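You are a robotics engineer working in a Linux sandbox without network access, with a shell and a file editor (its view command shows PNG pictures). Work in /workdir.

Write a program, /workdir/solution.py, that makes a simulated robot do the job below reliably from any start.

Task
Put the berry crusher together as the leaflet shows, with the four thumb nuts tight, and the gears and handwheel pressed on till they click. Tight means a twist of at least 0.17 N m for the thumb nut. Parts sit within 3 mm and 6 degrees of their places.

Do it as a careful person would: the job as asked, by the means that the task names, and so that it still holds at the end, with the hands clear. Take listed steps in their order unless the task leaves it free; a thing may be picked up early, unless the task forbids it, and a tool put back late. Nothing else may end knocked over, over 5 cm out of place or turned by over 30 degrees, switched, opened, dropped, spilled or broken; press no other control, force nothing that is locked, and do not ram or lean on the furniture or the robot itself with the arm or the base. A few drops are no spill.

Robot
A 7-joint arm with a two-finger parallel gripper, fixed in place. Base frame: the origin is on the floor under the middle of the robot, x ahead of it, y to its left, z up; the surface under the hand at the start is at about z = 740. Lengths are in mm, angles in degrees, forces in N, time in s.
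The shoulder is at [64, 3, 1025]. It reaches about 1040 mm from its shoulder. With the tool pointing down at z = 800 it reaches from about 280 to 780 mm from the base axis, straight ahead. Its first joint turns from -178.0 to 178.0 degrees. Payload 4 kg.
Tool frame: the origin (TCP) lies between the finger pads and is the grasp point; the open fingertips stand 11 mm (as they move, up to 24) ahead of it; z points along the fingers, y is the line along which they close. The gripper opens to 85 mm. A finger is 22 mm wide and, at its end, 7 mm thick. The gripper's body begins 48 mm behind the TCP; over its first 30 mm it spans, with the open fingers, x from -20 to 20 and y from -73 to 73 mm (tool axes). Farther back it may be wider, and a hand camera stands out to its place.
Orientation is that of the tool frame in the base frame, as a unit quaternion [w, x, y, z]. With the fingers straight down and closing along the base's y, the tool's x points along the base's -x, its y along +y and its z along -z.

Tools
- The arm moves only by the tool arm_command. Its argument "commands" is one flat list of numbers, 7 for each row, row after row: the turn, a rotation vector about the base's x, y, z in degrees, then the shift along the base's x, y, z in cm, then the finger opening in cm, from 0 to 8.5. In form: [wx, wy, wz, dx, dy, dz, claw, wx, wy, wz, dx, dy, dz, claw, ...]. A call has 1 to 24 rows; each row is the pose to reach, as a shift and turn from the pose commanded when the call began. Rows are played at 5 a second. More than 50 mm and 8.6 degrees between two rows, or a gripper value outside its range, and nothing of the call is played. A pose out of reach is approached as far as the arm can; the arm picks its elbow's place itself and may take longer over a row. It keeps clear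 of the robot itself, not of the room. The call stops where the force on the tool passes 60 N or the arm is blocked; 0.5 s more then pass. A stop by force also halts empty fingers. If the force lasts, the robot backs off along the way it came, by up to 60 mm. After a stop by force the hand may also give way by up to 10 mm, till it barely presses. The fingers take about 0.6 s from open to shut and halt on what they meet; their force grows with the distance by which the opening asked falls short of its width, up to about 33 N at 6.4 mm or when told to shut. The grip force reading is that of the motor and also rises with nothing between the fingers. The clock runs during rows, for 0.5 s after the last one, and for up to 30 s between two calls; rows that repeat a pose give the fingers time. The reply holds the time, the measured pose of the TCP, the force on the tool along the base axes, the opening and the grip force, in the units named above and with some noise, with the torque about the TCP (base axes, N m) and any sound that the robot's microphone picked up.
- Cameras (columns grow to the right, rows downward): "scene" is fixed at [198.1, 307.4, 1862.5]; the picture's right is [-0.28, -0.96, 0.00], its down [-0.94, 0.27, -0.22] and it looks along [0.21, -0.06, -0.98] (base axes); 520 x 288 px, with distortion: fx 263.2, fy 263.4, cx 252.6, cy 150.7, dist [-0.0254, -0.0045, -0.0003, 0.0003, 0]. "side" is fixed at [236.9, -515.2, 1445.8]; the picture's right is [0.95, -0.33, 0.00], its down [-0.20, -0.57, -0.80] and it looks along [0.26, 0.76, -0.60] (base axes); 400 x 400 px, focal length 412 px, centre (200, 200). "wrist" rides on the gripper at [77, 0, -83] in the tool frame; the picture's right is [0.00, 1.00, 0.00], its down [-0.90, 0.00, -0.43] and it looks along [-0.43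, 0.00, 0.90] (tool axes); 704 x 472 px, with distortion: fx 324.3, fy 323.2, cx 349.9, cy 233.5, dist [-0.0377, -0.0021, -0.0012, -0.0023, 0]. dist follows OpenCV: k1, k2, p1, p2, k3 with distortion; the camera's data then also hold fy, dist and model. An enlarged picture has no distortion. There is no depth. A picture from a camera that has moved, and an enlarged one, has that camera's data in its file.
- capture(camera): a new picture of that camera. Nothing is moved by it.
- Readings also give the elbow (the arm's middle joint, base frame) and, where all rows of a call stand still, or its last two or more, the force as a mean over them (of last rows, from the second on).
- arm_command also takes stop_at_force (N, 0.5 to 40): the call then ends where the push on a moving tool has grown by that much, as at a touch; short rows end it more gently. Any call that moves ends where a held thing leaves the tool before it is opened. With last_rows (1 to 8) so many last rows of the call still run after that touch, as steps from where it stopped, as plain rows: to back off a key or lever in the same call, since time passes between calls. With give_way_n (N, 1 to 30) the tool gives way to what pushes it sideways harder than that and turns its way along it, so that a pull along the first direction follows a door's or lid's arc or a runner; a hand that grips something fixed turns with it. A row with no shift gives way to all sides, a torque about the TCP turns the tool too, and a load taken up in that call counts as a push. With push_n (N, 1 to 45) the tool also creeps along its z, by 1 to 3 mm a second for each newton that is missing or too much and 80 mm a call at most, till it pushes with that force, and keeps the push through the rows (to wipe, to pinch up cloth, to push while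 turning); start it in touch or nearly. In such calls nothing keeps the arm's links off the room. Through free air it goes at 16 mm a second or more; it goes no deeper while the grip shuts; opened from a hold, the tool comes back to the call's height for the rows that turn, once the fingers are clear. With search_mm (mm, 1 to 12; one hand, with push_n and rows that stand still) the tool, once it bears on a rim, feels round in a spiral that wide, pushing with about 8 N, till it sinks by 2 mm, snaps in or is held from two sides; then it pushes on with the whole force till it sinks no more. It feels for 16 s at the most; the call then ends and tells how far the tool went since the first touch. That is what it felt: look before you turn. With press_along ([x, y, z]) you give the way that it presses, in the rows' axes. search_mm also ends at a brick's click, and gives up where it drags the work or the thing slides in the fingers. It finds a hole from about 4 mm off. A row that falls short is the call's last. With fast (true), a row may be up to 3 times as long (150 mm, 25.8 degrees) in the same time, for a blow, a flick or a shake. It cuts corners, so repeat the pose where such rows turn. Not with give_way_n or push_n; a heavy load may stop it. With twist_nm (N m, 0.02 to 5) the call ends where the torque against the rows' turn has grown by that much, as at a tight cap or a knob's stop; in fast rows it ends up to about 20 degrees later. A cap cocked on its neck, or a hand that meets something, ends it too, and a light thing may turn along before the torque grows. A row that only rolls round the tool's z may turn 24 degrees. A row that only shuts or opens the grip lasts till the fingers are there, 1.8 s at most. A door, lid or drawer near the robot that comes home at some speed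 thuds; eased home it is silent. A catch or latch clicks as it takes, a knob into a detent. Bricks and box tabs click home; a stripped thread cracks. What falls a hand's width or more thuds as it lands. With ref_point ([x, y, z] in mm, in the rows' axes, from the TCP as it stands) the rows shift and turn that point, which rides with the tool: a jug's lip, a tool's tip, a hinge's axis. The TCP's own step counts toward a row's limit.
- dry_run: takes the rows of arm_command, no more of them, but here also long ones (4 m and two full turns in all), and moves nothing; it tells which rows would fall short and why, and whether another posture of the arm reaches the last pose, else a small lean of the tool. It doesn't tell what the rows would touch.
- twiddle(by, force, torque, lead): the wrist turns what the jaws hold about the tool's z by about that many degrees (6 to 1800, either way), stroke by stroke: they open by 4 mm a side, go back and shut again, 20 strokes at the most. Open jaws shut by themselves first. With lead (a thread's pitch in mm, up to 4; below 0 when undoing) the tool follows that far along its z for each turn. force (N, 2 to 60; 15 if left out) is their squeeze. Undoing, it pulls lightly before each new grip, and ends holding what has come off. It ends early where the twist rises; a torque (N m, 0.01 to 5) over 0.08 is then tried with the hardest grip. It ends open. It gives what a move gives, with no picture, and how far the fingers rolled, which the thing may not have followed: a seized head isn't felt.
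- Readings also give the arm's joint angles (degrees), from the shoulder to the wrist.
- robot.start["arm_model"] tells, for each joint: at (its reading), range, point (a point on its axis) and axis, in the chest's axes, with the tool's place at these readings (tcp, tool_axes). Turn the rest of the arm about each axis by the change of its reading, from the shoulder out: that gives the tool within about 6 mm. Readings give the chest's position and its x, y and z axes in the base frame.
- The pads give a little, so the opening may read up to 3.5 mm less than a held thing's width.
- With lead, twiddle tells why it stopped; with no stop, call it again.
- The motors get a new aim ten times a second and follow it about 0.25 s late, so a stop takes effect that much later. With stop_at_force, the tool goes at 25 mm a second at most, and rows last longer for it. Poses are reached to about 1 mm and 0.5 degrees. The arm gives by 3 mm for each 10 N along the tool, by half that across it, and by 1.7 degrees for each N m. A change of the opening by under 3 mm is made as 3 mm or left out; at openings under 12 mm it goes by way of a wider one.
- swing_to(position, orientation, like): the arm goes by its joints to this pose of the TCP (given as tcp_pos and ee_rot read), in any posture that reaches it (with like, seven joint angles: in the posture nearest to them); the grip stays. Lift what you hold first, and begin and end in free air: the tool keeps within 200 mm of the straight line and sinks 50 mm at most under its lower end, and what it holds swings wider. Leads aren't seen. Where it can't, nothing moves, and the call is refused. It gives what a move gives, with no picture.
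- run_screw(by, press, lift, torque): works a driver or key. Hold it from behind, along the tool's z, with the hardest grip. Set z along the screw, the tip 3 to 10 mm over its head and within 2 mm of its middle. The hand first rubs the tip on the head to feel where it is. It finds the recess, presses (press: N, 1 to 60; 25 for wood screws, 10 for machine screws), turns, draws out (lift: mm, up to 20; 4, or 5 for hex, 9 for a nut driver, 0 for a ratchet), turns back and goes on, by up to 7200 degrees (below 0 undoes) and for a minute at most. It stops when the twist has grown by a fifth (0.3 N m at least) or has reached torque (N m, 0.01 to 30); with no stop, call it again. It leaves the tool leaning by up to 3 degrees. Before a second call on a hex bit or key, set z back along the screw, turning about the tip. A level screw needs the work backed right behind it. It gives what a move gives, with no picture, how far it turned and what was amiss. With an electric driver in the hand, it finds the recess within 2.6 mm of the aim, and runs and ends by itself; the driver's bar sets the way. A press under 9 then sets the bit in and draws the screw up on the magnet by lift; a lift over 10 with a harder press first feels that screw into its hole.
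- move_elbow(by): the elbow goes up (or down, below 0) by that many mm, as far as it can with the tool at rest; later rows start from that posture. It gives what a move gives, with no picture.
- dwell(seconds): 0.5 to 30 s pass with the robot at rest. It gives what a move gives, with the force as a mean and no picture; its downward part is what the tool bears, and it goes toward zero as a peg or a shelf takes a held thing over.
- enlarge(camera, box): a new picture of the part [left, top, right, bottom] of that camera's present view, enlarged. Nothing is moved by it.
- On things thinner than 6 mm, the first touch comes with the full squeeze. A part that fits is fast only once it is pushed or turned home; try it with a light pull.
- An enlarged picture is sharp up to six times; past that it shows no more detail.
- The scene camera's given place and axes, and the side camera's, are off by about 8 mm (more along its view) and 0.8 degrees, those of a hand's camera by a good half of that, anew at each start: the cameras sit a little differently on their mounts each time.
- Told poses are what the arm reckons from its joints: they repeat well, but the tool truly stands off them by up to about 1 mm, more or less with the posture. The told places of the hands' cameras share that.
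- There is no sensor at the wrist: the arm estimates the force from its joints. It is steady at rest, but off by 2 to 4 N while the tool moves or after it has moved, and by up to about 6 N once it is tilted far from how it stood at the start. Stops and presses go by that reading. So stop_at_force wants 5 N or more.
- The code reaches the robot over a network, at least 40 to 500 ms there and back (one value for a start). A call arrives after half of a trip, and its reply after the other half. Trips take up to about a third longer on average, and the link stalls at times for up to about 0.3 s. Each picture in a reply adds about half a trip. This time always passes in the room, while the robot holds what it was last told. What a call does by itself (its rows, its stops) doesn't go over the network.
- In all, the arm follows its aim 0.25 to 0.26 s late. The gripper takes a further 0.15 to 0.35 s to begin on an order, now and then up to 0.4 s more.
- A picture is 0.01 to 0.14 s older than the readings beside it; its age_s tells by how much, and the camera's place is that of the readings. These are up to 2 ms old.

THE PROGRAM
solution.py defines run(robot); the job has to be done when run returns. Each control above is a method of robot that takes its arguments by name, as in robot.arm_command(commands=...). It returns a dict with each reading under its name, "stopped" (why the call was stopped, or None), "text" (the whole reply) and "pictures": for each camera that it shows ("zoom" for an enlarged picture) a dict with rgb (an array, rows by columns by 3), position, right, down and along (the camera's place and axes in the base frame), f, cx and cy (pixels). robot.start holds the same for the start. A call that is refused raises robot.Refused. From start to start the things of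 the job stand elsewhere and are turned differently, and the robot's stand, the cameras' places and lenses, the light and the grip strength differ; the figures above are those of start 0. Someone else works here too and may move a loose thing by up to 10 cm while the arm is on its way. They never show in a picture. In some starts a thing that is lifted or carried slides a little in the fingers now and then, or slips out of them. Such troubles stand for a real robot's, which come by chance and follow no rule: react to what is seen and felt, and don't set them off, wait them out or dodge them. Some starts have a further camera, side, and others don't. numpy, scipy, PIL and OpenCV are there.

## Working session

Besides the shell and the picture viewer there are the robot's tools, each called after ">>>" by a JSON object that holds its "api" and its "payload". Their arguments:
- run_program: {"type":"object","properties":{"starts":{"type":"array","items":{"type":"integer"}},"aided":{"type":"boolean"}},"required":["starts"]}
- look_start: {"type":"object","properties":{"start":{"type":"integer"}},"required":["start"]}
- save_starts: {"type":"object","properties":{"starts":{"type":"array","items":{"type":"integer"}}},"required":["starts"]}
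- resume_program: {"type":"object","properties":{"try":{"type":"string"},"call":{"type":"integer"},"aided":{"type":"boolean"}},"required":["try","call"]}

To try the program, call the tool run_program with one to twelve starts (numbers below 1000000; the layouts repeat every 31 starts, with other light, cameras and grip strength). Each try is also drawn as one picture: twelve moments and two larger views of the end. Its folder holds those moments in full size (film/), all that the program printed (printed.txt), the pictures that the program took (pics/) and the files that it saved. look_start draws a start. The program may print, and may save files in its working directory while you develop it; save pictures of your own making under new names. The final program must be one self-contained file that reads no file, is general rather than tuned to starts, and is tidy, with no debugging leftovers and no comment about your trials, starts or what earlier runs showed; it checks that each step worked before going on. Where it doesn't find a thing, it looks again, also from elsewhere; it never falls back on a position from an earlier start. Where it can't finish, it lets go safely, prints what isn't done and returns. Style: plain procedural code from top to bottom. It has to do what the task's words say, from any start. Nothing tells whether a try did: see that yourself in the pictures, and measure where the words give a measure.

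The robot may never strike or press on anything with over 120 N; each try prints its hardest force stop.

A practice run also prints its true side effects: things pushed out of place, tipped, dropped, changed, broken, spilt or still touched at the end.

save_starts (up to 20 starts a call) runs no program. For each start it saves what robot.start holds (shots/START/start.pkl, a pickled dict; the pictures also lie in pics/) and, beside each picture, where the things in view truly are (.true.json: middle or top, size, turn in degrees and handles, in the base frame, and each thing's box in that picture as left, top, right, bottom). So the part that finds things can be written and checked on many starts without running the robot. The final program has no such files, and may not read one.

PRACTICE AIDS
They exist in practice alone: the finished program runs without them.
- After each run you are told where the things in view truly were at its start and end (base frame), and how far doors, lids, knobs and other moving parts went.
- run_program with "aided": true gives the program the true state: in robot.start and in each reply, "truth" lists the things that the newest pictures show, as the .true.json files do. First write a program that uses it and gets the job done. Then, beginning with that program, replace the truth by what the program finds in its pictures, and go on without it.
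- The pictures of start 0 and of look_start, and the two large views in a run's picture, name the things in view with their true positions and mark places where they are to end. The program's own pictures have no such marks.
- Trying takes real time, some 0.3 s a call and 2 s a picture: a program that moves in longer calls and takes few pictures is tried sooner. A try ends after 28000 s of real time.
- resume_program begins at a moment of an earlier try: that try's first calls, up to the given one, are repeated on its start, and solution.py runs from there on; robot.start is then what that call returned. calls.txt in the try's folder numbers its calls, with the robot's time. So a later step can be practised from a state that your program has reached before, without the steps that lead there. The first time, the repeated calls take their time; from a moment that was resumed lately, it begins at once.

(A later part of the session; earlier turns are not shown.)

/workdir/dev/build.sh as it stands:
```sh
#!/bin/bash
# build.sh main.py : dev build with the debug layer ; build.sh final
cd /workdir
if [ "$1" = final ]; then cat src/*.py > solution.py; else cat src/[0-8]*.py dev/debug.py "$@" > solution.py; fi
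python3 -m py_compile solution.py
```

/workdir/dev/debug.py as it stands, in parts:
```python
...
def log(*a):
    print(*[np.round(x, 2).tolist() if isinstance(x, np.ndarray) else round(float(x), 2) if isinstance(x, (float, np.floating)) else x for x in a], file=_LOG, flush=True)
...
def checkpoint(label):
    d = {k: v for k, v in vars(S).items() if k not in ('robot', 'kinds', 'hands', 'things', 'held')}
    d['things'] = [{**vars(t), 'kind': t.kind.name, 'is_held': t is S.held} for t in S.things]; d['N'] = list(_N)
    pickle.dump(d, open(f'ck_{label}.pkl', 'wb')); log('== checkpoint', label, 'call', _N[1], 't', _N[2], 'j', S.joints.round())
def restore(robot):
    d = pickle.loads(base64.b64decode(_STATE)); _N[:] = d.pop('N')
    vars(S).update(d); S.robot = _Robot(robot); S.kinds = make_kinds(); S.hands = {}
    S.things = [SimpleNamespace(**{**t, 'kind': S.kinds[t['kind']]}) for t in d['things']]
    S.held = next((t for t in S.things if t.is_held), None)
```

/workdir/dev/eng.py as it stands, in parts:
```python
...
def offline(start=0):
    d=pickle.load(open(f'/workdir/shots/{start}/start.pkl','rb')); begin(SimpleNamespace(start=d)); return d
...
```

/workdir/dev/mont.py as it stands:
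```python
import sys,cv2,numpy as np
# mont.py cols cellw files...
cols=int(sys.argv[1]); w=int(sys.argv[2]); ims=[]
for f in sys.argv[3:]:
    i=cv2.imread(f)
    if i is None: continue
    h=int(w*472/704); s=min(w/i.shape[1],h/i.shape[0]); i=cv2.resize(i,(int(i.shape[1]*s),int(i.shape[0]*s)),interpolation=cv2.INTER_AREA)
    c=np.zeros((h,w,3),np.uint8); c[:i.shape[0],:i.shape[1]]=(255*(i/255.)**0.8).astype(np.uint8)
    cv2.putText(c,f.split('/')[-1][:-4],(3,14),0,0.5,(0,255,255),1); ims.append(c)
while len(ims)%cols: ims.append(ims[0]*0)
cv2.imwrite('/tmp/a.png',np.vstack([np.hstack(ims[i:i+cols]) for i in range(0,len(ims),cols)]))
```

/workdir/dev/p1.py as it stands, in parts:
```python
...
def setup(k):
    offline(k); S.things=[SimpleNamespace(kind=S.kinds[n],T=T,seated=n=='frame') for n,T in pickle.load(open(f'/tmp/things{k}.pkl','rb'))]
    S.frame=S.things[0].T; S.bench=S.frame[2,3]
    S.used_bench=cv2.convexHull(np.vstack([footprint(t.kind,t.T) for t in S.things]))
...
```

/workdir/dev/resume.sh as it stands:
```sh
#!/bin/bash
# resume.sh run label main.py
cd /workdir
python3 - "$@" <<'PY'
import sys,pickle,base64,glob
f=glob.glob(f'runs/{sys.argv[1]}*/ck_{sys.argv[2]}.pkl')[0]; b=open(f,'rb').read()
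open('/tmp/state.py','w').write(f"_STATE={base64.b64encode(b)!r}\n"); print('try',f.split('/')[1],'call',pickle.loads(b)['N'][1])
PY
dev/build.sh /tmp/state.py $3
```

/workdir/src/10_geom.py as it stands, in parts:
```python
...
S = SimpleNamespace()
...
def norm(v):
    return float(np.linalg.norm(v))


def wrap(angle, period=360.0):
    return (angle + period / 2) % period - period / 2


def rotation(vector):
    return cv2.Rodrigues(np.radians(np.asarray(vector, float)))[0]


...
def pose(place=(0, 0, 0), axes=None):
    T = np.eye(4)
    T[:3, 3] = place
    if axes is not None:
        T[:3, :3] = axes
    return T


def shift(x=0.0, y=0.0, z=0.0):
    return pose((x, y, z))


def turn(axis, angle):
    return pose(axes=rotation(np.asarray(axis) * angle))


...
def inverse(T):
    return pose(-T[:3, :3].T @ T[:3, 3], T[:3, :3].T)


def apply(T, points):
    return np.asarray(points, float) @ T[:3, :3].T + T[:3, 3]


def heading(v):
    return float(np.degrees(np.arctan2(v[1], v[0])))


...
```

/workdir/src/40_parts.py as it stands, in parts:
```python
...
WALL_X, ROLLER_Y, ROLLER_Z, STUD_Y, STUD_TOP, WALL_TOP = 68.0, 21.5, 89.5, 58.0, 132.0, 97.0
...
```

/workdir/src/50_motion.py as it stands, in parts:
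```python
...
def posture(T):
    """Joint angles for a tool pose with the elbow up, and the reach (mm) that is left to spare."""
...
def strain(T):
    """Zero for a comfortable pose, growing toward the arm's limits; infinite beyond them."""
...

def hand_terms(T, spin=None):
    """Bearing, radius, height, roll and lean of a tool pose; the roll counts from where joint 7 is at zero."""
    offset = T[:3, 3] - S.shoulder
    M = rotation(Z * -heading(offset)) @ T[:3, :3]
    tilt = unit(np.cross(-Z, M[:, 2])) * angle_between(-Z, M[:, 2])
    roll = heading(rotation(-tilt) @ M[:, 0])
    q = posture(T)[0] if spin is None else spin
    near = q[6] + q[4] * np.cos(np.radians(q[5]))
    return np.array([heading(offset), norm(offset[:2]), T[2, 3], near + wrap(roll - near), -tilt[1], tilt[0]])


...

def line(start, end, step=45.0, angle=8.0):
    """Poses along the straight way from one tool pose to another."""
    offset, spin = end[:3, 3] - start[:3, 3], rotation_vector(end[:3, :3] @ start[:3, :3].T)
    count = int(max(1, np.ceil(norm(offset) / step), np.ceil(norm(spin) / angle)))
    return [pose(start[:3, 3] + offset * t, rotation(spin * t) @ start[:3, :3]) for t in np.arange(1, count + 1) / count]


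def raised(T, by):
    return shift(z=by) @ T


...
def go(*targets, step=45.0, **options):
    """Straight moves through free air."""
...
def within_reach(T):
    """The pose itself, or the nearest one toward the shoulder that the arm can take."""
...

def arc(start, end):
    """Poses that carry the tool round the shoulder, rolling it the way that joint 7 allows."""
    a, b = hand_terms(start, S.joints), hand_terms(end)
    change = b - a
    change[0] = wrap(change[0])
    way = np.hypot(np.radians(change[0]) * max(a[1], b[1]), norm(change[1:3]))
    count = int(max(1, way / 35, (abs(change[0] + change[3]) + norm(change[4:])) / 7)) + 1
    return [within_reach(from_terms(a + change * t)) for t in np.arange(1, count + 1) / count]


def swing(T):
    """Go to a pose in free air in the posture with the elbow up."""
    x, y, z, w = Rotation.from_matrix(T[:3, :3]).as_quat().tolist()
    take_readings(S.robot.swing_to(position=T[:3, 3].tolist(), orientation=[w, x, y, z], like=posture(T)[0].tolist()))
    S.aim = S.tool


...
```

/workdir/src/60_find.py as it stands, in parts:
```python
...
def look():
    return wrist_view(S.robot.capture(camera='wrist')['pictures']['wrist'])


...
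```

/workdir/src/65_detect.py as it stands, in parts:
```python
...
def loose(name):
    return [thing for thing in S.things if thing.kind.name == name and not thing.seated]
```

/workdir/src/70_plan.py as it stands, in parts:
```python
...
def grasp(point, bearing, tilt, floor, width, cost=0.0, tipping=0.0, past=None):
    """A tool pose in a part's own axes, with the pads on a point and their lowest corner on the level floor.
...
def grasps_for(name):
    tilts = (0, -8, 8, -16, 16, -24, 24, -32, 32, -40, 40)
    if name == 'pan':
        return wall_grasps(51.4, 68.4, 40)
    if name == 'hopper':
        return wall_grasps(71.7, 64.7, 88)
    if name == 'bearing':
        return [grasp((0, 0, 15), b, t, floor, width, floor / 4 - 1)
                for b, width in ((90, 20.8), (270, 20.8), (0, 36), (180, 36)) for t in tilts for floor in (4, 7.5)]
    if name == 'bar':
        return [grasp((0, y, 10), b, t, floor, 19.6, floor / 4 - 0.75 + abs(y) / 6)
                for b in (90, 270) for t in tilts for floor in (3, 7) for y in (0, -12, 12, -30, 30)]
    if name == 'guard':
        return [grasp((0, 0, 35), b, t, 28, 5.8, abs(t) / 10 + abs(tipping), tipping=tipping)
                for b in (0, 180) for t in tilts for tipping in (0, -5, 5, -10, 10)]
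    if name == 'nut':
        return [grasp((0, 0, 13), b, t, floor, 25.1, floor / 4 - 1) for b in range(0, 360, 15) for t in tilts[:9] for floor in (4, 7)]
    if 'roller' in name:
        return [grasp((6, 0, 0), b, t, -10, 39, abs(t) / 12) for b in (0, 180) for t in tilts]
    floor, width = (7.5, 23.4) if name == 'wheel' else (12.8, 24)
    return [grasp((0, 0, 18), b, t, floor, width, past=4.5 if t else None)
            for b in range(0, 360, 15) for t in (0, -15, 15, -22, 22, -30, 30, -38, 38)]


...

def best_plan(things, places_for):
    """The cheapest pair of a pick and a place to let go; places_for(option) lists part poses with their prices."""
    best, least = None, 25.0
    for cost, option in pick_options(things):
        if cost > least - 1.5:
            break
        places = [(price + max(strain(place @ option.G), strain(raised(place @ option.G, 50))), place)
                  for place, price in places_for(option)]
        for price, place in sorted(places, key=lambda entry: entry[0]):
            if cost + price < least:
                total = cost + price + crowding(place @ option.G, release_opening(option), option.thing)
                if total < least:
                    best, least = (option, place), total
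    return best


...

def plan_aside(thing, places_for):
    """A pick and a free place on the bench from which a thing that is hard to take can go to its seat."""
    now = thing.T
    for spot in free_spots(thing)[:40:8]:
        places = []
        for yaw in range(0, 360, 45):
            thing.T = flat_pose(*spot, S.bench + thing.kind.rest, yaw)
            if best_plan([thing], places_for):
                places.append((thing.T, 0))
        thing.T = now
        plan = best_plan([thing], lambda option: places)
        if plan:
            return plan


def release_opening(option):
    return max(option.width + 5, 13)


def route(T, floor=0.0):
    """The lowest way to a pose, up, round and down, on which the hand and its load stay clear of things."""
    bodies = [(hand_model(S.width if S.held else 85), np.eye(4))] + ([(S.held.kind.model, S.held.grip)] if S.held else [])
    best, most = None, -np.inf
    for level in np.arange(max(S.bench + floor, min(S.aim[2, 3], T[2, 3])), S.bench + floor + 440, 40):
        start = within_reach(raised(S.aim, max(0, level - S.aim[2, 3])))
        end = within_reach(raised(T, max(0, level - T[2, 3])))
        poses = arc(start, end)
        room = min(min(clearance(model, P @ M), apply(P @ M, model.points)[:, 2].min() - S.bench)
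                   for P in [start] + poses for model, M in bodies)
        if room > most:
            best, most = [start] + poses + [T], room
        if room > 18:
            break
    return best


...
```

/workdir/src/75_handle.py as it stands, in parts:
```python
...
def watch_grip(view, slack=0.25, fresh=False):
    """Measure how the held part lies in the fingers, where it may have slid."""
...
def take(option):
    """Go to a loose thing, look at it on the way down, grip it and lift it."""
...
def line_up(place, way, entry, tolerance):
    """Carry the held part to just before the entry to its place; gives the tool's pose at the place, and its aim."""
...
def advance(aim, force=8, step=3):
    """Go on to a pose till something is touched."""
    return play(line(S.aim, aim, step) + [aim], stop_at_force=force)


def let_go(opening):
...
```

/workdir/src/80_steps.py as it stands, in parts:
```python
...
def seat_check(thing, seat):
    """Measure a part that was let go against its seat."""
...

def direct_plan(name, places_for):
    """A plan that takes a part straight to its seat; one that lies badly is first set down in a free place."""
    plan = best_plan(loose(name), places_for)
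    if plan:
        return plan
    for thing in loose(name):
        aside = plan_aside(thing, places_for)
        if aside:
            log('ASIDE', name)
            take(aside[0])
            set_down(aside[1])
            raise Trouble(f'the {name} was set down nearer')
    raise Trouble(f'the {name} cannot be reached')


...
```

```bash
cd /workdir && cat runs/013_start2/log.txt | grep -v -E '^(ee_rot|elbow|chest|joints allow)' | cut -c1-420
```

```text
   view 108 call 330
  refit nut [-0.57, -0.24, -0.2] 0.0 z -0.2 met 0.98
   view 109 call 332
  refit nut [-0.08, 0.04, -0.09] 0.0 z -0.29 met 0.98
   view 110 call 334
  refit nut [0.03, -0.04, 0.02] 0.0 z -0.27 met 0.96
  closed 24.0 [-0.6, -0.8, 0.2] off [0.64, -0.18, 1.08]
   view 111 call 336
  grip [-0.2, -0.1, -0.2] [0.3, 2.7, -0.1] 0.95 | [-0.1, -0.1, -0.3] [0.1, 3.0, -0.0] 0.94 |
  lifted 24.0 [-0.7, -0.7, 0.3] [0.06, -0.12, -0.13]
   view 112 call 339
  grip [0.1, 0.3, 0.3] [0.0, 0.3, 0.0] 0.97 | [-0.3, 0.3, 0.7] [-0.0, 0.2, 0.0] 0.97 |
  frame [0.06, 0.13, -0.11] 0.04 0.73
   view 113 call 341
  grip [-0.2, 0.2, -0.2] [0.0, -0.0, 0.0] 0.97 | [-0.2, 0.2, -0.2] [0.0, -0.0, 0.0] 0.97 |
  frame [0.07, -0.08, -0.02] 0.05 0.74
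    creep 10 [0.01, 0.75, 0.0]
    creep 7 [-0.09, 0.55, 0.0]
    creep 3 [0.71, 0.05, 0.0]
    creep 0 [-0.49, 0.65, 0.0]
    creep 10 [0.41, -0.25, 0.0]
    creep 7 [0.21, -0.15, 0.0]
    creep 3 [0.11, -0.15, 0.0]
    creep 0 [-0.09, -0.25, 0.0]
== checkpoint nut_over call 349 t 669.8 j [35.0, 37.0, 21.0, 83.0, -12.0, 65.0, 33.0]
   >> 350 arm_command stopped in row 6: the force on the tool changed by as much as was asked; the commanded pose now lies on the row's line, as far along as the tool got
time: 672.0
tcp_pos: [530.5, 193.9, 893.4]
contact_force: [-0.7, -1.4, 1.5]
moment: [0.12, -0.14, 0.12]
width: 24.0
grasp_force: 41.9
joint angles: [35.3, 37.5, 20.7, 84.3, -12.4, 63.0, 32.7]
stopped in row 6: the force on the tool changed by as much as was asked; the commanded pose now lies on the row's line, as far along as the tool got
   view 114 call 351
  frame [-0.02, 0.45, 0.48] 0.1 0.91
NUT touch [68.01, -60.09, 123.05] 0.81 tcp [67.89, -58.62, 152.47] 24.0 [-0.7, -1.4, 1.5] [0.12, -0.14, 0.12] [35.3, 37.5, 20.7, 84.3, -12.4, 63.0, 32.7]
== checkpoint nut_on call 351 t 672.0 j [35.0, 38.0, 21.0, 84.0, -12.0, 63.0, 33.0]
   >> 352 twiddle fingers rolled: 720.0 / strokes: 5
time: 723.6
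tcp_pos: [531.2, 194.1, 891.7]
contact_force: [-0.8, -1.7, 0.3]
mean force: [-0.68, -1.74, 0.32]
moment: [0.21, -0.19, 0.02]
width: 36.5
grasp_force: 0.1
joint angles: [46.8, 41.7, 42.1, 84.6, -27.4, 67.3, -135.6]
fingers rolled: 720.0
strokes: 5
   view 115 call 353
  frame [-0.15, -0.28, -0.48] 0.05 0.88
NUT 0 [67.93, -57.63, 122.89] 0.94 tcp [68.43, -57.18, 151.73] 36.5 [-0.8, -1.7, 0.3] [0.21, -0.19, 0.02] [46.8, 41.7, 42.1, 84.6, -27.4, 67.3, -135.6]
   >> 354 twiddle fingers rolled: 760.0 / strokes: 5
time: 785.5
tcp_pos: [531.1, 194.0, 889.9]
contact_force: [0.0, -0.8, 0.4]
mean force: [-0.2, -0.91, 0.17]
moment: [0.08, 0.03, -0.03]
width: 36.5
grasp_force: 0.0
joint angles: [48.1, 43.2, 46.2, 84.4, -31.2, 69.0, -172.8]
fingers rolled: 760.0
strokes: 5
   view 116 call 355
  frame [0.04, -0.18, 0.15] -0.03 0.74
NUT 1 [68.26, -57.63, 120.54] 0.9 tcp [68.32, -57.34, 149.31] 36.5 [0.0, -0.8, 0.4] [0.08, 0.03, -0.03] [48.1, 43.2, 46.2, 84.4, -31.2, 69.0, -172.8]
   >> 356 twiddle fingers rolled: 682.0 / strokes: 6 / stopped: the twist at the wrist rose to the torque asked for
time: 853.1
tcp_pos: [531.0, 193.9, 888.7]
contact_force: [-0.7, -0.8, 0.2]
mean force: [-0.91, -1.17, -0.11]
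moment: [0.16, -0.11, 0.07]
width: 36.5
grasp_force: 0.0
joint angles: [36.7, 38.5, 24.4, 84.3, -16.1, 63.6, -104.1]
fingers rolled: 682.0
strokes: 6
stopped: the twist at the wrist rose to the torque asked for
   view 117 call 357
  frame [0.18, -0.26, 0.15] 0.1 0.88
NUT 2 [67.77, -57.99, 119.0] 0.94 tcp [68.04, -57.55, 148.1] 36.5 [-0.7, -0.8, 0.2] [0.16, -0.11, 0.07] [36.7, 38.5, 24.4, 84.3, -16.1, 63.6, -104.1]
   >> 358 twiddle fingers rolled: 2.0 / strokes: 2 / stopped: the twist at the wrist rose to the torque asked for
time: 866.0
tcp_pos: [530.6, 194.1, 889.0]
contact_force: [-0.1, -1.0, 0.0]
mean force: [-0.22, -1.02, 0.01]
moment: [0.2, -0.03, 0.01]
width: 37.3
grasp_force: 0.1
joint angles: [38.3, 37.8, 26.1, 86.1, -16.9, 61.5, -109.1]
fingers rolled: 2.0
strokes: 2
stopped: the twist at the wrist rose to the torque asked for
   view 118 call 359
  frame [-0.07, -0.24, 0.07] 0.07 0.92
NUT 3 [67.65, -57.87, 118.84] 0.89 tcp [67.9, -57.67, 148.48] 37.3 [-0.1, -1.0, 0.0] [0.2, -0.03, 0.01] [38.3, 37.8, 26.1, 86.1, -16.9, 61.5, -109.1]
```

```bash
cd /workdir && cat > dev/t4.py <<'EOF'
def run(robot):
    for t in (0.3,0.4,0.55,0.8):
        r=robot.twiddle(by=90,force=15,torque=t,lead=1.0)
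        print(t,[l for l in r['text'].split('\n') if not l.startswith(_PLAIN)],r['moment'])
EOF
dev/build.sh dev/t4.py
```

```text
(no output)
```

>>> {"api": "resume_program", "payload": {"try": "013_start2", "call": 359}}

```text
start 2: the program ran to its end; ended at 924 s after 4 calls; force stops 0; side effects: none; picture: runs/014_start2/film.png
truly, at the start (base frame, mm): juice pan middle [401.0, 425.0, 760.0], turned -34.0 degrees; bronze bearing middle [304.0, 296.0, 753.0], turned -154.0 degrees; bronze bearing middle [135.0, 345.0, 753.0], turned -101.0 degrees; bronze bearing middle [382.0, 99.0, 753.0], turned 117.0 degrees; bronze bearing middle [619.0, 531.0, 753.0], turned -164.0 degrees; splash guard middle [206.0, 400.0, 764.0], turned -7.0 degrees; clamp bar middle [392.0, 152.0, 751.0], turned 45.0 degrees; splash guard middle [212.0, 446.0, 764.0], turned -7.0 degrees; clamp bar middle [622.0, 395.0, 751.0], turned 17.0 degrees; red roller middle [584.0, 37.0, 759.0], turned 34.0 degrees; blue roller middle [665.0, 82.0, 759.0], turned 45.0 degrees; hopper middle [243.0, 660.0, 784.0], turned -133.0 degrees; thumb nut middle [396.0, 246.0, 750.0], turned -31.0 degrees; thumb nut middle [633.0, 203.0, 750.0], turned -107.0 degrees; thumb nut middle [543.0, -70.0, 750.0], turned -115.0 degrees; thumb nut middle [707.0, -45.0, 750.0], turned 166.0 degrees
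truly, at the end (base frame, mm): juice pan middle [524.0, 282.0, 765.0], turned 135.0 degrees; bronze bearing middle [460.0, 316.0, 823.0], turned 136.0 degrees; bronze bearing middle [491.0, 346.0, 823.0], turned 135.0 degrees; bronze bearing middle [587.0, 250.0, 823.0], turned 135.0 degrees; bronze bearing middle [557.0, 220.0, 823.0], turned -45.0 degrees; splash guard middle [489.0, 250.0, 816.0], turned -45.0 degrees; clamp bar middle [475.0, 331.0, 848.0], turned -45.0 degrees; splash guard middle [557.0, 315.0, 816.0], turned 135.0 degrees; clamp bar middle [572.0, 235.0, 848.0], turned -44.0 degrees; red roller middle [524.0, 253.0, 829.0], turned 45.0 degrees; blue roller middle [546.0, 290.0, 829.0], turned -135.0 degrees; hopper middle [243.0, 660.0, 784.0], turned -133.0 degrees; thumb nut middle [396.0, 246.0, 750.0], turned -31.0 degrees; thumb nut middle [633.0, 203.0, 750.0], turned -107.0 degrees; thumb nut middle [543.0, -70.0, 750.0], turned -115.0 degrees; thumb nut middle [530.0, 194.0, 868.0], turned 169.0 degrees
0.3 ['fingers rolled: 1.0', 'strokes: 2', 'stopped: the twist at the wrist rose to the torque asked for'] [0.32, -0.26, 0.05]
0.4 ['fingers rolled: 1.0', 'strokes: 2', 'stopped: the twist at the wrist rose to the torque asked for'] [0.28, -0.18, -0.1]
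0.55 ['fingers rolled: 90.0', 'strokes: 2'] [0.25, -0.24, -0.02]
0.8 ['fingers rolled: 90.0', 'strokes: 2'] [0.34, -0.15, 0.01]
```

```bash
cd /workdir
cat > dev/t4.py <<'EOF'
def rel(label):
    log(label,'tcp',apply(inverse(S.frame),S.tool[:3,3]),'gear',apply(inverse(S.frame),(S.tool@S.held.grip)[:3,3]),(S.frame[:3,:3].T@(S.tool@S.held.grip)[:3,2]),'F',S.frame[:3,:3].T@S.force,S.width,S.joints)
def gear(name,seat,entry):
    pf=lambda o:[(S.frame@seat@turn(Z,a),0) for a in range(0,360,15)]
    option,place=direct_plan(name,pf)
    log('PLAN', name, option.tilt, option.opening, option.cost, (inverse(S.frame) @ place @ option.G)[:3].T, posture(place@option.G))
    take(option)
    place=inverse(S.frame)@place
    way=-S.frame[:3,0]
    T,aim=line_up(place,way,entry,0.4); rel('lined')
    checkpoint(name[:3]+'_over')
    r=advance(aim); rel('touch'); watch_grip(look()); rel('seen')
    for f in (15,25,35):
        r=advance(pose(way*12)@aim,f,2); rel(f'push{f}'); watch_grip(look()); rel('seen')
        if 'click' in r['text']: break
    go(pose(-way*1)@S.tool); rel('eased')
    seat_check(let_go(release_opening(option)),place)
    checkpoint(name[:3])
def run(robot):
    restore(robot)
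    G=lambda x,y: shift(x,y,ROLLER_Z)@turn(Y,90)
    try:
        gear('blue gear',G(81,21.5),21)
        gear('red gear',G(81,-21.5),41)
        gear('wheel',G(102,-21.5),20)
    except Trouble as t: log('END',t)
EOF
dev/resume.sh 012_start2 bars dev/t4.py
```

```text
try 012_start2 call 327
```

>>> {"api": "resume_program", "payload": {"try": "012_start2", "call": 327, "aided": false}}

```text
start 2: the program ran to its end; ended at 658 s after 11 calls; force stops 0; side effects: crusher blue gear is still touched; picture: runs/015_start2/film.png
truly, at the start (base frame, mm): juice pan middle [401.0, 425.0, 760.0], turned -34.0 degrees; bronze bearing middle [304.0, 296.0, 753.0], turned -154.0 degrees; bronze bearing middle [135.0, 345.0, 753.0], turned -101.0 degrees; bronze bearing middle [382.0, 99.0, 753.0], turned 117.0 degrees; bronze bearing middle [619.0, 531.0, 753.0], turned -164.0 degrees; splash guard middle [206.0, 400.0, 764.0], turned -7.0 degrees; clamp bar middle [392.0, 152.0, 751.0], turned 45.0 degrees; splash guard middle [212.0, 446.0, 764.0], turned -7.0 degrees; clamp bar middle [622.0, 395.0, 751.0], turned 17.0 degrees; red roller middle [584.0, 37.0, 759.0], turned 34.0 degrees; blue roller middle [665.0, 82.0, 759.0], turned 45.0 degrees; hopper middle [243.0, 660.0, 784.0], turned -133.0 degrees; thumb nut middle [396.0, 246.0, 750.0], turned -31.0 degrees; thumb nut middle [633.0, 203.0, 750.0], turned -107.0 degrees; thumb nut middle [543.0, -70.0, 750.0], turned -115.0 degrees; thumb nut middle [707.0, -45.0, 750.0], turned 166.0 degrees
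truly, at the end (base frame, mm): juice pan middle [524.0, 282.0, 765.0], turned 135.0 degrees; bronze bearing middle [587.0, 250.0, 823.0], turned 135.0 degrees; bronze bearing middle [557.0, 220.0, 823.0], turned -45.0 degrees; splash guard middle [489.0, 250.0, 816.0], turned -45.0 degrees; clamp bar middle [475.0, 331.0, 848.0], turned -45.0 degrees; splash guard middle [557.0, 315.0, 816.0], turned 135.0 degrees; clamp bar middle [572.0, 235.0, 848.0], turned -44.0 degrees; red roller middle [524.0, 253.0, 829.0], turned 45.0 degrees; blue roller middle [546.0, 290.0, 829.0], turned -135.0 degrees; hopper middle [243.0, 660.0, 784.0], turned -133.0 degrees; thumb nut middle [396.0, 246.0, 750.0], turned -31.0 degrees; thumb nut middle [633.0, 203.0, 750.0], turned -107.0 degrees; thumb nut middle [543.0, -70.0, 750.0], turned -115.0 degrees; thumb nut middle [707.0, -45.0, 750.0], turned 166.0 degrees; red gear middle [452.0, 38.0, 750.0], turned -88.0 degrees; blue gear middle [633.0, 194.0, 863.0], turned 46.0 degrees
```

```bash
cd /workdir && cat runs/015_start2/log.txt | grep -v -E '^(ee_rot|elbow|chest|joints allow|    creep)' | cut -c1-330
```

```text
PLAN blue gear -22 40 0.88 [[0.37, 0.9, -0.24], [0.0, -0.26, -0.97], [-0.93, 0.36, -0.1], [119.45, 18.6, 90.28]] (array([ -5.86125399,  89.92434528,   0.        ,  31.62441308,
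       -68.56658586, 111.59750101,  23.20203685]), 27.22753422256949)
   view 108 call 330
  refit blue gear [-0.65, -0.06, -0.44] -0.72 z -0.44 met 1.0
   view 109 call 332
  refit blue gear [-0.12, -0.24, -0.29] 0.09 z -0.72 met 0.98
   view 110 call 334
  refit blue gear [-0.04, 0.1, 0.16] -0.03 z -0.57 met 0.92
  closed 23.5 [-0.5, 0.0, -0.7] off [-0.18, 0.13, 1.08]
   view 111 call 336
  grip [0.0, -0.0, -0.1] [-0.4, -0.0, 0.3] 0.88 | [0.1, -0.0, -0.2] [-0.3, -0.1, 0.4] 0.87 |
  lifted 23.5 [0.3, 0.2, -1.6] [-0.08, -0.06, -0.26]
   >> 338 arm_command out of reach, approached as far as the arm can: row 18 (row 18: joint 6 at its end (1 is at the shoulder); short by 33.0 mm and 0.0 degrees)
END the hand did not get through (out of reach)
```

```bash
cd /workdir && cat > dev/p2.py <<'EOF'
exec(open('dev/p1.py').read().split("if __name__")[0])
import os
print([k for k in range(31) if os.path.exists(f'/tmp/things{k}.pkl')])
for k in range(16):
    if not os.path.exists(f'/tmp/things{k}.pkl'): continue
    setup(k); F=S.frame; out=[]
    for tilt in (0,15,22,30,38,46,54):
        best=None
        for sg in (1,-1):
            g=grasp((0,0,18),0,sg*tilt,12.8,24,past=4.5 if tilt else None)
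            for a in range(0,360,10):
                qs=[posture(F@G(x,y)@turn(Z,a)@g.G) for x,y in ((81,21.5),(150,-21.5),(135,21.5))]
                T=F@G(81,0)@turn(Z,a)@g.G
                if T[2,2]>0.05: continue
                j6=max(abs(q[0][5]) for q in qs); sp=min(q[1] for q in qs); j7=max(abs(q[0][6]) for q in qs)
                c=max(0,j6-85)/10+max(0,50-sp)/15+max(0,j7-140)/10
                if best is None or c<best[0]: best=(c,j6,sp,sg,a,T[2,2])
        out.append('t%d:%.0f/%.0f'%(tilt,best[1],best[2])+('' if best[3]>0 else '-')+'(%.1f)'%best[5])
    o=F[:3,3]-S.shoulder
    print(k,'r%.0f'%norm(o[:2]),'X%.0f'%wrap(heading(F[:3,0])-heading(o)),' '.join(out))
print(S.hand,S.upper_arm,S.forearm,S.robot.start['arm_model']['range'])
EOF
python3 dev/p2.py
```

```text
[0, 1, 2, 3, 4, 5, 6, 7, 8, 9, 10, 12]
0 r533 X-82 t0:137/-71(-0.0) t15:123/-8-(-0.1) t22:112/26-(-0.1) t30:100/59-(-0.3) t38:90/100-(-0.4) t46:82/103-(-0.6) t54:79/203(-0.3)
1 r532 X-82 t0:137/-71(-0.0) t15:123/-9-(-0.1) t22:112/26-(-0.1) t30:100/59-(-0.3) t38:90/100-(-0.4) t46:82/103-(-0.6) t54:79/203(-0.3)
2 r543 X-76 t0:139/-107(-0.0) t15:128/-48-(-0.1) t22:123/-14-(-0.1) t30:109/27-(-0.2) t38:96/59-(-0.4) t46:85/101-(-0.5) t54:82/161(-0.3)
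3 r528 X-87 t0:134/-37(-0.0) t15:114/27-(-0.1) t22:104/56-(-0.2) t30:94/96-(-0.3) t38:84/123-(-0.5) t46:82/196(-0.2) t54:70/237(-0.4)
4 r543 X-76 t0:139/-107(-0.0) t15:128/-47-(-0.1) t22:123/-13-(-0.1) t30:109/27-(-0.2) t38:96/59-(-0.4) t46:85/101-(-0.5) t54:82/161(-0.3)
5 r528 X-87 t0:134/-37(-0.0) t15:114/27-(-0.1) t22:104/56-(-0.2) t30:94/96-(-0.3) t38:84/123-(-0.5) t46:82/196(-0.2) t54:70/237(-0.4)
6 r559 X-114 t0:104/115(-0.0) t15:88/180-(-0.2) t22:83/229(-0.2) t30:77/274(-0.2) t38:82/138(-0.6) t46:78/139(-0.7) t54:75/140(-0.8)
7 r588 X-108 t0:110/51(-0.0) t15:93/120-(-0.2) t22:85/147-(-0.3) t30:83/211(-0.2) t38:83/106(-0.6) t46:78/115(-0.7) t54:73/123(-0.8)
8 r532 X-82 t0:137/-70(-0.0) t15:123/-8-(-0.1) t22:112/26-(-0.1) t30:100/59-(-0.3) t38:90/100-(-0.4) t46:82/103-(-0.6) t54:79/204(-0.3)
9 r534 X-82 t0:137/-72(-0.0) t15:123/-10-(-0.1) t22:112/24-(-0.1) t30:101/57-(-0.3) t38:90/98-(-0.4) t46:82/101-(-0.6) t54:79/202(-0.3)
10 r527 X-92 t0:128/-6(-0.0) t15:107/56-(-0.2) t22:99/90-(-0.2) t30:89/131-(-0.3) t38:85/113-(-0.6) t46:74/228(-0.4) t54:84/91(-0.8)
12 r528 X-87 t0:134/-37(-0.0) t15:114/27-(-0.1) t22:104/56-(-0.2) t30:94/96-(-0.3) t38:85/123-(-0.5) t46:82/196(-0.2) t54:70/237(-0.4)
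309.50003231017604 420.7360217523572 314.38912194921755 [[-175.0, 175.0], [-126.0, 126.0], [-175.0, 175.0], [2.0, 145.0], [-175.0, 175.0], [-117.0, 117.0], [-175.0, 175.0]]
```

```bash
cd /workdir && python3 - <<'EOF'
import re
p='src/50_motion.py'; s=open(p).read()
a=s.index('def hand_terms'); b=s.index('def line(')
s=s[:a]+'''def tool_pose(q):
    """The tool's pose in a posture with the elbow up."""
    swing, lean, _, bend, roll, pitch, spin = q
    upper, fore = (rotation(Z * swing) @ rotation(Y * angle) for angle in (lean, lean + bend))
    axes = fore @ rotation(Z * -roll) @ rotation(Y * pitch) @ rotation(Z * (180 - spin))
    return pose(S.shoulder + S.upper_arm * upper[:, 2] + S.forearm * fore[:, 2] + S.hand * axes[:, 2], axes)


'''+s[b:]
a=s.index('def arc('); b=s.index('def swing(')
s=s[:a]+'''def lifted(T, level):
    """The pose raised toward a level, as far as the wrist allows."""
    poses = (within_reach(raised(T, up)) for up in np.arange(level - T[2, 3], 0, -20))
    return next((P for P in poses if abs(posture(P)[0][5]) < 112), T)


def arc(start, end):
    """Poses on the way that the joints take, which keeps all of them within their ranges."""
    a, b = posture(start)[0], posture(end)[0]
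    near = S.joints[6] + (S.joints[4] - a[4]) * np.cos(np.radians(a[5]))
    a[6] = near + wrap(a[6] - near)
    count = int(norm((b - a) * (2, 2, 0, 1.5, 1, 1, 1)) / 7) + 1
    return [tool_pose(a + (b - a) * t) for t in np.arange(1, count + 1) / count]


'''+s[b:]
open(p,'w').write(s)
p='src/70_plan.py'; s=open(p).read()
s=s.replace('''        start = within_reach(raised(S.aim, max(0, level - S.aim[2, 3])))
        end = within_reach(raised(T, max(0, level - T[2, 3])))
        poses = arc(start, end)
''','''        start = lifted(S.aim, level)
        poses = arc(start, lifted(T, level))
''')
s=s.replace('''    return [grasp((0, 0, 18), b, t, floor, width, past=4.5 if t else None)
            for b in range(0, 360, 15) for t in (0, -15, 15, -22, 22, -30, 30, -38, 38)]''','''    return [grasp((0, 0, 18), b, t, floor, width, past=100 / abs(t) - 0.4 if t else None)
            for b in range(0, 360, 15) for t in (0, -22, 22, -30, 30, -38, 38, -46, 46)]''')
s=s.replace('def best_plan(things, places_for):','def best_plan(things, places_for, back=50 * Z):')
s=s.replace("strain(raised(place @ option.G, 50))","strain(pose(back) @ place @ option.G)")
s=s.replace('def plan_aside(thing, places_for):','def plan_aside(thing, places_for, back):').replace("if best_plan([thing], places_for):","if best_plan([thing], places_for, back):")
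open(p,'w').write(s)
p='src/80_steps.py'; s=open(p).read()
s=s.replace('def direct_plan(name, places_for):','def direct_plan(name, places_for, back=50 * Z):').replace("best_plan(loose(name), places_for)","best_plan(loose(name), places_for, back)").replace("plan_aside(thing, places_for)","plan_aside(thing, places_for, back)")
open(p,'w').write(s)
EOF
grep -n "hand_terms\|from_terms" src/*.py
python3 - <<'EOF'
exec(open('/workdir/dev/eng.py').read())
offline(2)
for q in ([20,40,0,80,0,60,30],[-5,80,0,40,-60,100,23],[60,20,0,120,30,-20,-150]):
    print(posture(tool_pose(q)))
EOF
sed -i 's/option,place=direct_plan(name,pf)/option,place=direct_plan(name,pf,S.frame[:3,0]*(entry+32))/' dev/t4.py; dev/resume.sh 012_start2 bars dev/t4.py
```

```text
(array([20., 40.,  0., 80.,  0., 60., 30.]), 167.8760431930741)
(array([ -5.,  80.,   0.,  40., -60., 100.,  23.]), 43.38249692277725)
(array([  60.,   20.,    0.,  120.,   30.,  -20., -150.]), 356.25023017559585)
try 012_start2 call 327
```

>>> {"api": "resume_program", "payload": {"try": "012_start2", "call": 327}}

```text
start 2: the program ran to its end; ended at 767 s after 74 calls; force stops 0; side effects: crusher wheel is still touched; picture: runs/016_start2/film.png
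truly, at the start (base frame, mm): juice pan middle [401.0, 425.0, 760.0], turned -34.0 degrees; bronze bearing middle [304.0, 296.0, 753.0], turned -154.0 degrees; bronze bearing middle [135.0, 345.0, 753.0], turned -101.0 degrees; bronze bearing middle [382.0, 99.0, 753.0], turned 117.0 degrees; bronze bearing middle [619.0, 531.0, 753.0], turned -164.0 degrees; splash guard middle [206.0, 400.0, 764.0], turned -7.0 degrees; clamp bar middle [392.0, 152.0, 751.0], turned 45.0 degrees; splash guard middle [212.0, 446.0, 764.0], turned -7.0 degrees; clamp bar middle [622.0, 395.0, 751.0], turned 17.0 degrees; red roller middle [584.0, 37.0, 759.0], turned 34.0 degrees; blue roller middle [665.0, 82.0, 759.0], turned 45.0 degrees; hopper middle [243.0, 660.0, 784.0], turned -133.0 degrees; thumb nut middle [396.0, 246.0, 750.0], turned -31.0 degrees; thumb nut middle [633.0, 203.0, 750.0], turned -107.0 degrees; thumb nut middle [543.0, -70.0, 750.0], turned -115.0 degrees; thumb nut middle [707.0, -45.0, 750.0], turned 166.0 degrees
truly, at the end (base frame, mm): juice pan middle [524.0, 282.0, 765.0], turned 135.0 degrees; bronze bearing middle [586.0, 250.0, 823.0], turned 134.0 degrees; bronze bearing middle [556.0, 219.0, 823.0], turned -45.0 degrees; splash guard middle [489.0, 250.0, 816.0], turned -45.0 degrees; clamp bar middle [475.0, 331.0, 848.0], turned -45.0 degrees; splash guard middle [557.0, 315.0, 816.0], turned 135.0 degrees; clamp bar middle [572.0, 235.0, 848.0], turned -44.0 degrees; red roller middle [522.0, 253.0, 829.0], turned 45.0 degrees; blue roller middle [546.0, 290.0, 829.0], turned -136.0 degrees; hopper middle [243.0, 660.0, 784.0], turned -133.0 degrees; thumb nut middle [396.0, 246.0, 750.0], turned -31.0 degrees; thumb nut middle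 [633.0, 203.0, 750.0], turned -107.0 degrees; thumb nut middle [543.0, -70.0, 750.0], turned -115.0 degrees; thumb nut middle [707.0, -45.0, 750.0], turned 166.0 degrees; red gear middle [572.0, 203.0, 829.0], turned 45.0 degrees; blue gear middle [602.0, 233.0, 829.0], turned -136.0 degrees
```

```bash
cd /workdir && cat runs/016_start2/log.txt | grep -v -E '^(ee_rot|elbow|chest|joints allow|    creep)' | cut -c1-330
```

```text
PLAN blue gear -30 40 1.2 [[0.5, 0.84, -0.22], [0.0, -0.26, -0.97], [-0.87, 0.48, -0.13], [119.41, 16.65, 90.8]] (array([ -7.50656856,  82.06218633,   0.        ,  50.20972232,
       -68.37704609, 101.79577661,  33.01018385]), 67.92713032120889)
   view 108 call 330
  refit blue gear [-0.62, -0.07, -0.36] -0.74 z -0.36 met 0.98
   view 109 call 332
  refit blue gear [-0.06, -0.25, -0.36] 0.04 z -0.72 met 0.97
   view 110 call 334
  refit blue gear [-0.03, 0.03, 0.14] -0.01 z -0.58 met 1.0
  closed 23.5 [0.0, -2.2, -1.4] off [0.22, 0.25, 1.3]
   view 111 call 336
  grip [0.2, 0.2, -0.1] [-0.1, 0.1, 0.2] 0.95 | [0.3, 0.2, -0.3] [-0.1, 0.1, 0.2] 0.95 |
  lifted 23.5 [0.0, -2.0, -1.4] [0.45, -0.09, -0.22]
   view 112 call 340
  grip [-0.2, -0.3, -0.1] [0.2, -0.6, 0.1] 0.94 | [-0.3, -0.3, 0.1] [0.2, -0.7, 0.1] 0.96 |
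  frame [-0.19, -0.89, 0.08] 0.04 0.77
   view 113 call 342
  grip [0.1, -0.1, 0.0] [-0.1, -0.2, 0.0] 0.94 | [0.1, -0.1, 0.1] [-0.2, -0.4, -0.0] 0.95 |
  frame [-0.22, -0.82, 0.14] 0.02 0.73
lined tcp [142.91, 14.8, 91.35] gear [103.7, 20.58, 90.15] [1.0, 0.0, -0.0] F [4.17, -6.72, 0.5] 23.5 [-12.3, 84.9, -9.8, 44.2, -60.1, 100.1, 29.3]
== checkpoint blu_over call 350 t 673.9 j [-12.0, 85.0, -10.0, 44.0, -60.0, 100.0, 29.0]
touch tcp [120.22, 14.74, 90.85] gear [81.0, 20.53, 89.65] [1.0, 0.0, -0.0] F [4.24, -6.93, 0.0] 23.5 [-11.8, 82.5, -10.2, 51.2, -60.0, 96.9, 32.9]
   view 114 call 352
  grip [-0.1, -0.0, 0.1] [0.1, -0.5, -0.1] 0.96 | [-0.2, -0.0, 0.4] [0.1, -0.8, -0.1] 0.93 |
seen tcp [120.22, 14.74, 90.85] gear [80.92, 20.31, 89.74] [1.0, 0.01, -0.01] F [4.24, -6.93, 0.0] 23.5 [-11.8, 82.5, -10.2, 51.2, -60.0, 96.9, 32.9]
   >> 353 arm_command heard: snap
push15 tcp [118.38, 13.47, 91.35] gear [79.19, 19.73, 89.93] [1.0, -0.01, 0.0] F [17.6, -5.74, 0.2] 23.5 [-12.2, 81.3, -10.3, 54.0, -60.2, 95.2, 34.3]
   view 115 call 354
  grip [0.1, 0.1, -0.0] [-0.1, 0.1, -0.2] 0.93 | [0.2, 0.1, -0.1] [-0.0, -0.1, -0.2] 0.95 |
seen tcp [118.38, 13.47, 91.35] gear [79.28, 19.79, 89.71] [1.0, -0.01, 0.0] F [17.6, -5.74, 0.2] 23.5 [-12.2, 81.3, -10.3, 54.0, -60.2, 95.2, 34.3]
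push25 tcp [118.38, 13.47, 91.45] gear [79.27, 19.73, 89.79] [1.0, -0.01, 0.01] F [17.53, -5.81, 0.2] 23.5 [-12.2, 81.3, -10.3, 54.1, -60.2, 95.2, 34.4]
   view 116 call 356
  grip [0.1, 0.0, -0.0] [-0.0, 0.0, -0.0] 0.94 | [0.2, 0.0, -0.1] [0.0, -0.1, -0.0] 0.95 |
seen tcp [118.38, 13.47, 91.45] gear [79.33, 19.81, 89.73] [1.0, -0.01, 0.01] F [17.53, -5.81, 0.2] 23.5 [-12.2, 81.3, -10.3, 54.1, -60.2, 95.2, 34.4]
push35 tcp [118.31, 13.54, 91.45] gear [79.26, 19.88, 89.73] [1.0, -0.01, 0.01] F [17.53, -5.95, 0.3] 23.5 [-12.2, 81.3, -10.3, 54.1, -60.2, 95.1, 34.4]
   view 117 call 358
  grip [-0.0, -0.0, -0.1] [0.0, -0.1, -0.0] 0.95 | [0.1, -0.1, -0.2] [0.0, -0.2, -0.0] 0.96 |
seen tcp [118.31, 13.54, 91.45] gear [79.34, 19.79, 89.8] [1.0, -0.01, 0.01] F [17.53, -5.95, 0.3] 23.5 [-12.2, 81.3, -10.3, 54.1, -60.2, 95.1, 34.4]
eased tcp [118.73, 13.54, 91.85] gear [79.76, 19.78, 90.15] [1.0, -0.01, 0.01] F [2.75, -5.16, -1.6] 23.5 [-12.2, 81.2, -10.3, 54.1, -60.1, 95.1, 34.3]
   view 118 call 362
  frame [-0.34, -0.6, 0.3] -0.06 0.7
  SEAT blue gear [-0.1, -1.04, -0.42] [0.48, -0.9, 0.13] 1.0
== checkpoint blu call 362 t 690.6 j [-15.0, 83.0, -10.0, 48.0, -59.0, 100.0, 32.0]
PLAN red gear 30 40 1.2 [[-0.5, -0.84, 0.22], [0.0, 0.26, 0.97], [-0.87, 0.48, -0.13], [119.41, -26.35, 90.8]] (array([ -10.64169161,   79.08256797,    0.        ,   58.75904153,
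        -64.91247844,  101.62217981, -140.87240118]), 92.43658777105509)
   view 119 call 365
  refit red gear [-0.36, -0.2, -0.2] -1.12 z -0.2 met 0.82
   view 120 call 367
  refit red gear [-0.39, 0.02, -0.16] -0.03 z -0.36 met 0.85
   view 121 call 369
  refit red gear [0.22, -0.06, 0.3] -0.01 z -0.06 met 0.87
  closed 23.5 [-2.2, -3.1, 2.6] off [1.06, -0.49, 0.78]
   view 122 call 371
  grip [-0.2, 0.0, -0.2] [-0.6, 0.3, 0.0] 0.9 | [-0.2, 0.1, -0.2] [-0.3, 0.4, 0.0] 0.89 |
  lifted 23.5 [-1.6, -2.8, 0.3] [0.31, -0.25, -0.27]
   view 123 call 375
  grip [0.1, 0.3, 0.2] [-0.5, 0.2, 0.2] 0.89 | [-0.1, 0.4, 0.7] [-0.4, 0.5, 0.1] 0.9 |
  frame [-0.61, 0.01, 0.29] 0.11 0.78
   view 124 call 377
  grip [-0.2, 0.3, -0.2] [-0.2, 0.1, -0.0] 0.89 | [-0.2, 0.3, -0.2] [-0.1, 0.2, -0.1] 0.9 |
  frame [-0.47, -0.15, 0.42] 0.12 0.8
lined tcp [162.82, -26.23, 90.55] gear [123.54, -21.94, 89.7] [1.0, 0.01, -0.0] F [2.47, -7.43, 0.8] 23.5 [-12.7, 83.1, 0.4, 46.5, -64.8, 106.1, -146.5]
== checkpoint red_over call 381 t 728.0 j [-13.0, 83.0, 0.0, 46.0, -65.0, 106.0, -146.0]
touch tcp [120.61, -26.13, 90.55] gear [81.34, -21.78, 89.66] [1.0, 0.01, 0.0] F [5.51, -7.64, -0.3] 23.5 [-10.1, 78.6, 1.4, 58.9, -65.4, 101.8, -139.5]
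   view 125 call 383
  grip [0.0, -0.3, 0.1] [0.1, -0.1, -0.2] 0.86 | [-0.1, -0.3, 0.4] [0.1, 0.1, -0.2] 0.86 |
seen tcp [120.61, -26.13, 90.55] gear [81.25, -21.85, 89.3] [1.0, 0.01, 0.0] F [5.51, -7.64, -0.3] 23.5 [-10.1, 78.6, 1.4, 58.9, -65.4, 101.8, -139.5]
   >> 384 arm_command heard: snap / stopped in row 7: the force on the tool changed by as much as was asked; the commanded pose now lies on the row's line, as far along as the tool got
push15 tcp [119.19, -26.97, 90.75] gear [79.94, -21.96, 89.04] [1.0, -0.01, 0.02] F [5.01, -7.71, 0.6] 23.5 [-10.3, 77.6, 1.4, 61.3, -65.6, 100.4, -137.9]
   view 126 call 385
  grip [0.1, 0.2, 0.0] [-0.4, 0.4, 0.3] 0.86 | [0.1, 0.2, -0.0] [-0.4, 0.9, 0.2] 0.84 |
seen tcp [119.19, -26.97, 90.75] gear [79.91, -22.11, 89.48] [1.0, -0.0, 0.01] F [5.01, -7.71, 0.6] 23.5 [-10.3, 77.6, 1.4, 61.3, -65.6, 100.4, -137.9]
push25 tcp [118.98, -27.33, 90.75] gear [79.75, -21.99, 89.69] [1.0, -0.02, 0.0] F [20.86, -4.9, 0.6] 23.5 [-10.5, 77.3, 1.3, 62.4, -65.9, 99.8, -137.6]
   view 127 call 387
  grip [-0.1, -0.2, -0.0] [0.1, 0.3, -0.4] 0.84 | [-0.3, -0.2, 0.3] [0.1, 1.0, -0.4] 0.85 |
seen tcp [118.98, -27.33, 90.75] gear [79.84, -22.14, 89.41] [1.0, -0.01, 0.0] F [20.86, -4.9, 0.6] 23.5 [-10.5, 77.3, 1.3, 62.4, -65.9, 99.8, -137.6]
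push35 tcp [119.05, -27.26, 90.75] gear [79.91, -22.07, 89.41] [1.0, -0.01, 0.0] F [20.64, -4.97, 0.9] 23.5 [-10.5, 77.3, 1.3, 62.4, -66.0, 99.8, -137.6]
   view 128 call 389
  grip [0.0, 0.0, 0.1] [-0.1, 0.2, -0.1] 0.83 | [-0.1, 0.0, 0.4] [-0.0, 0.8, -0.1] 0.83 |
seen tcp [119.05, -27.26, 90.75] gear [79.86, -22.15, 89.45] [1.0, -0.01, 0.0] F [20.64, -4.97, 0.9] 23.5 [-10.5, 77.3, 1.3, 62.4, -66.0, 99.8, -137.6]
eased tcp [119.19, -27.68, 90.65] gear [80.0, -22.57, 89.35] [1.0, -0.01, 0.0] F [2.68, -6.37, 0.5] 23.5 [-10.6, 77.4, 1.2, 62.3, -65.9, 99.9, -137.6]
   view 129 call 393
  frame [-0.39, -0.18, 0.6] 0.14 0.79
  SEAT red gear [0.56, 0.78, -0.2] [0.21, 0.79, 0.17] 0.81
== checkpoint red call 393 t 747.3 j [-14.0, 79.0, 2.0, 56.0, -64.0, 104.0, -140.0]
PLAN wheel -30 39.4 1.2 [[0.5, 0.75, -0.43], [0.0, -0.5, -0.87], [-0.87, 0.43, -0.25], [135.15, -25.86, 92.02]] (array([-10.26063632,  77.21774684,   0.        ,  54.18419455,
       -59.73246265, 100.59744262,  21.43856365]), 78.88232652103227)
   view 130 call 397
  refit wheel [-0.96, -0.14, 0.24] -0.52 z 0.24 met 0.87
   view 131 call 399
  refit wheel [1.16, -4.29, 0.47] 2.03 z 0.72 met 0.81
   view 132 call 401
  refit wheel [-1.87, 1.01, -0.06] 1.77 z 0.66 met 0.25
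END the wheel is not where it was
```

```bash
cd /workdir && python3 dev/mont.py 2 704 runs/016_start2/s{129,130,131,132}.jpg
```

```text
(no output)
```

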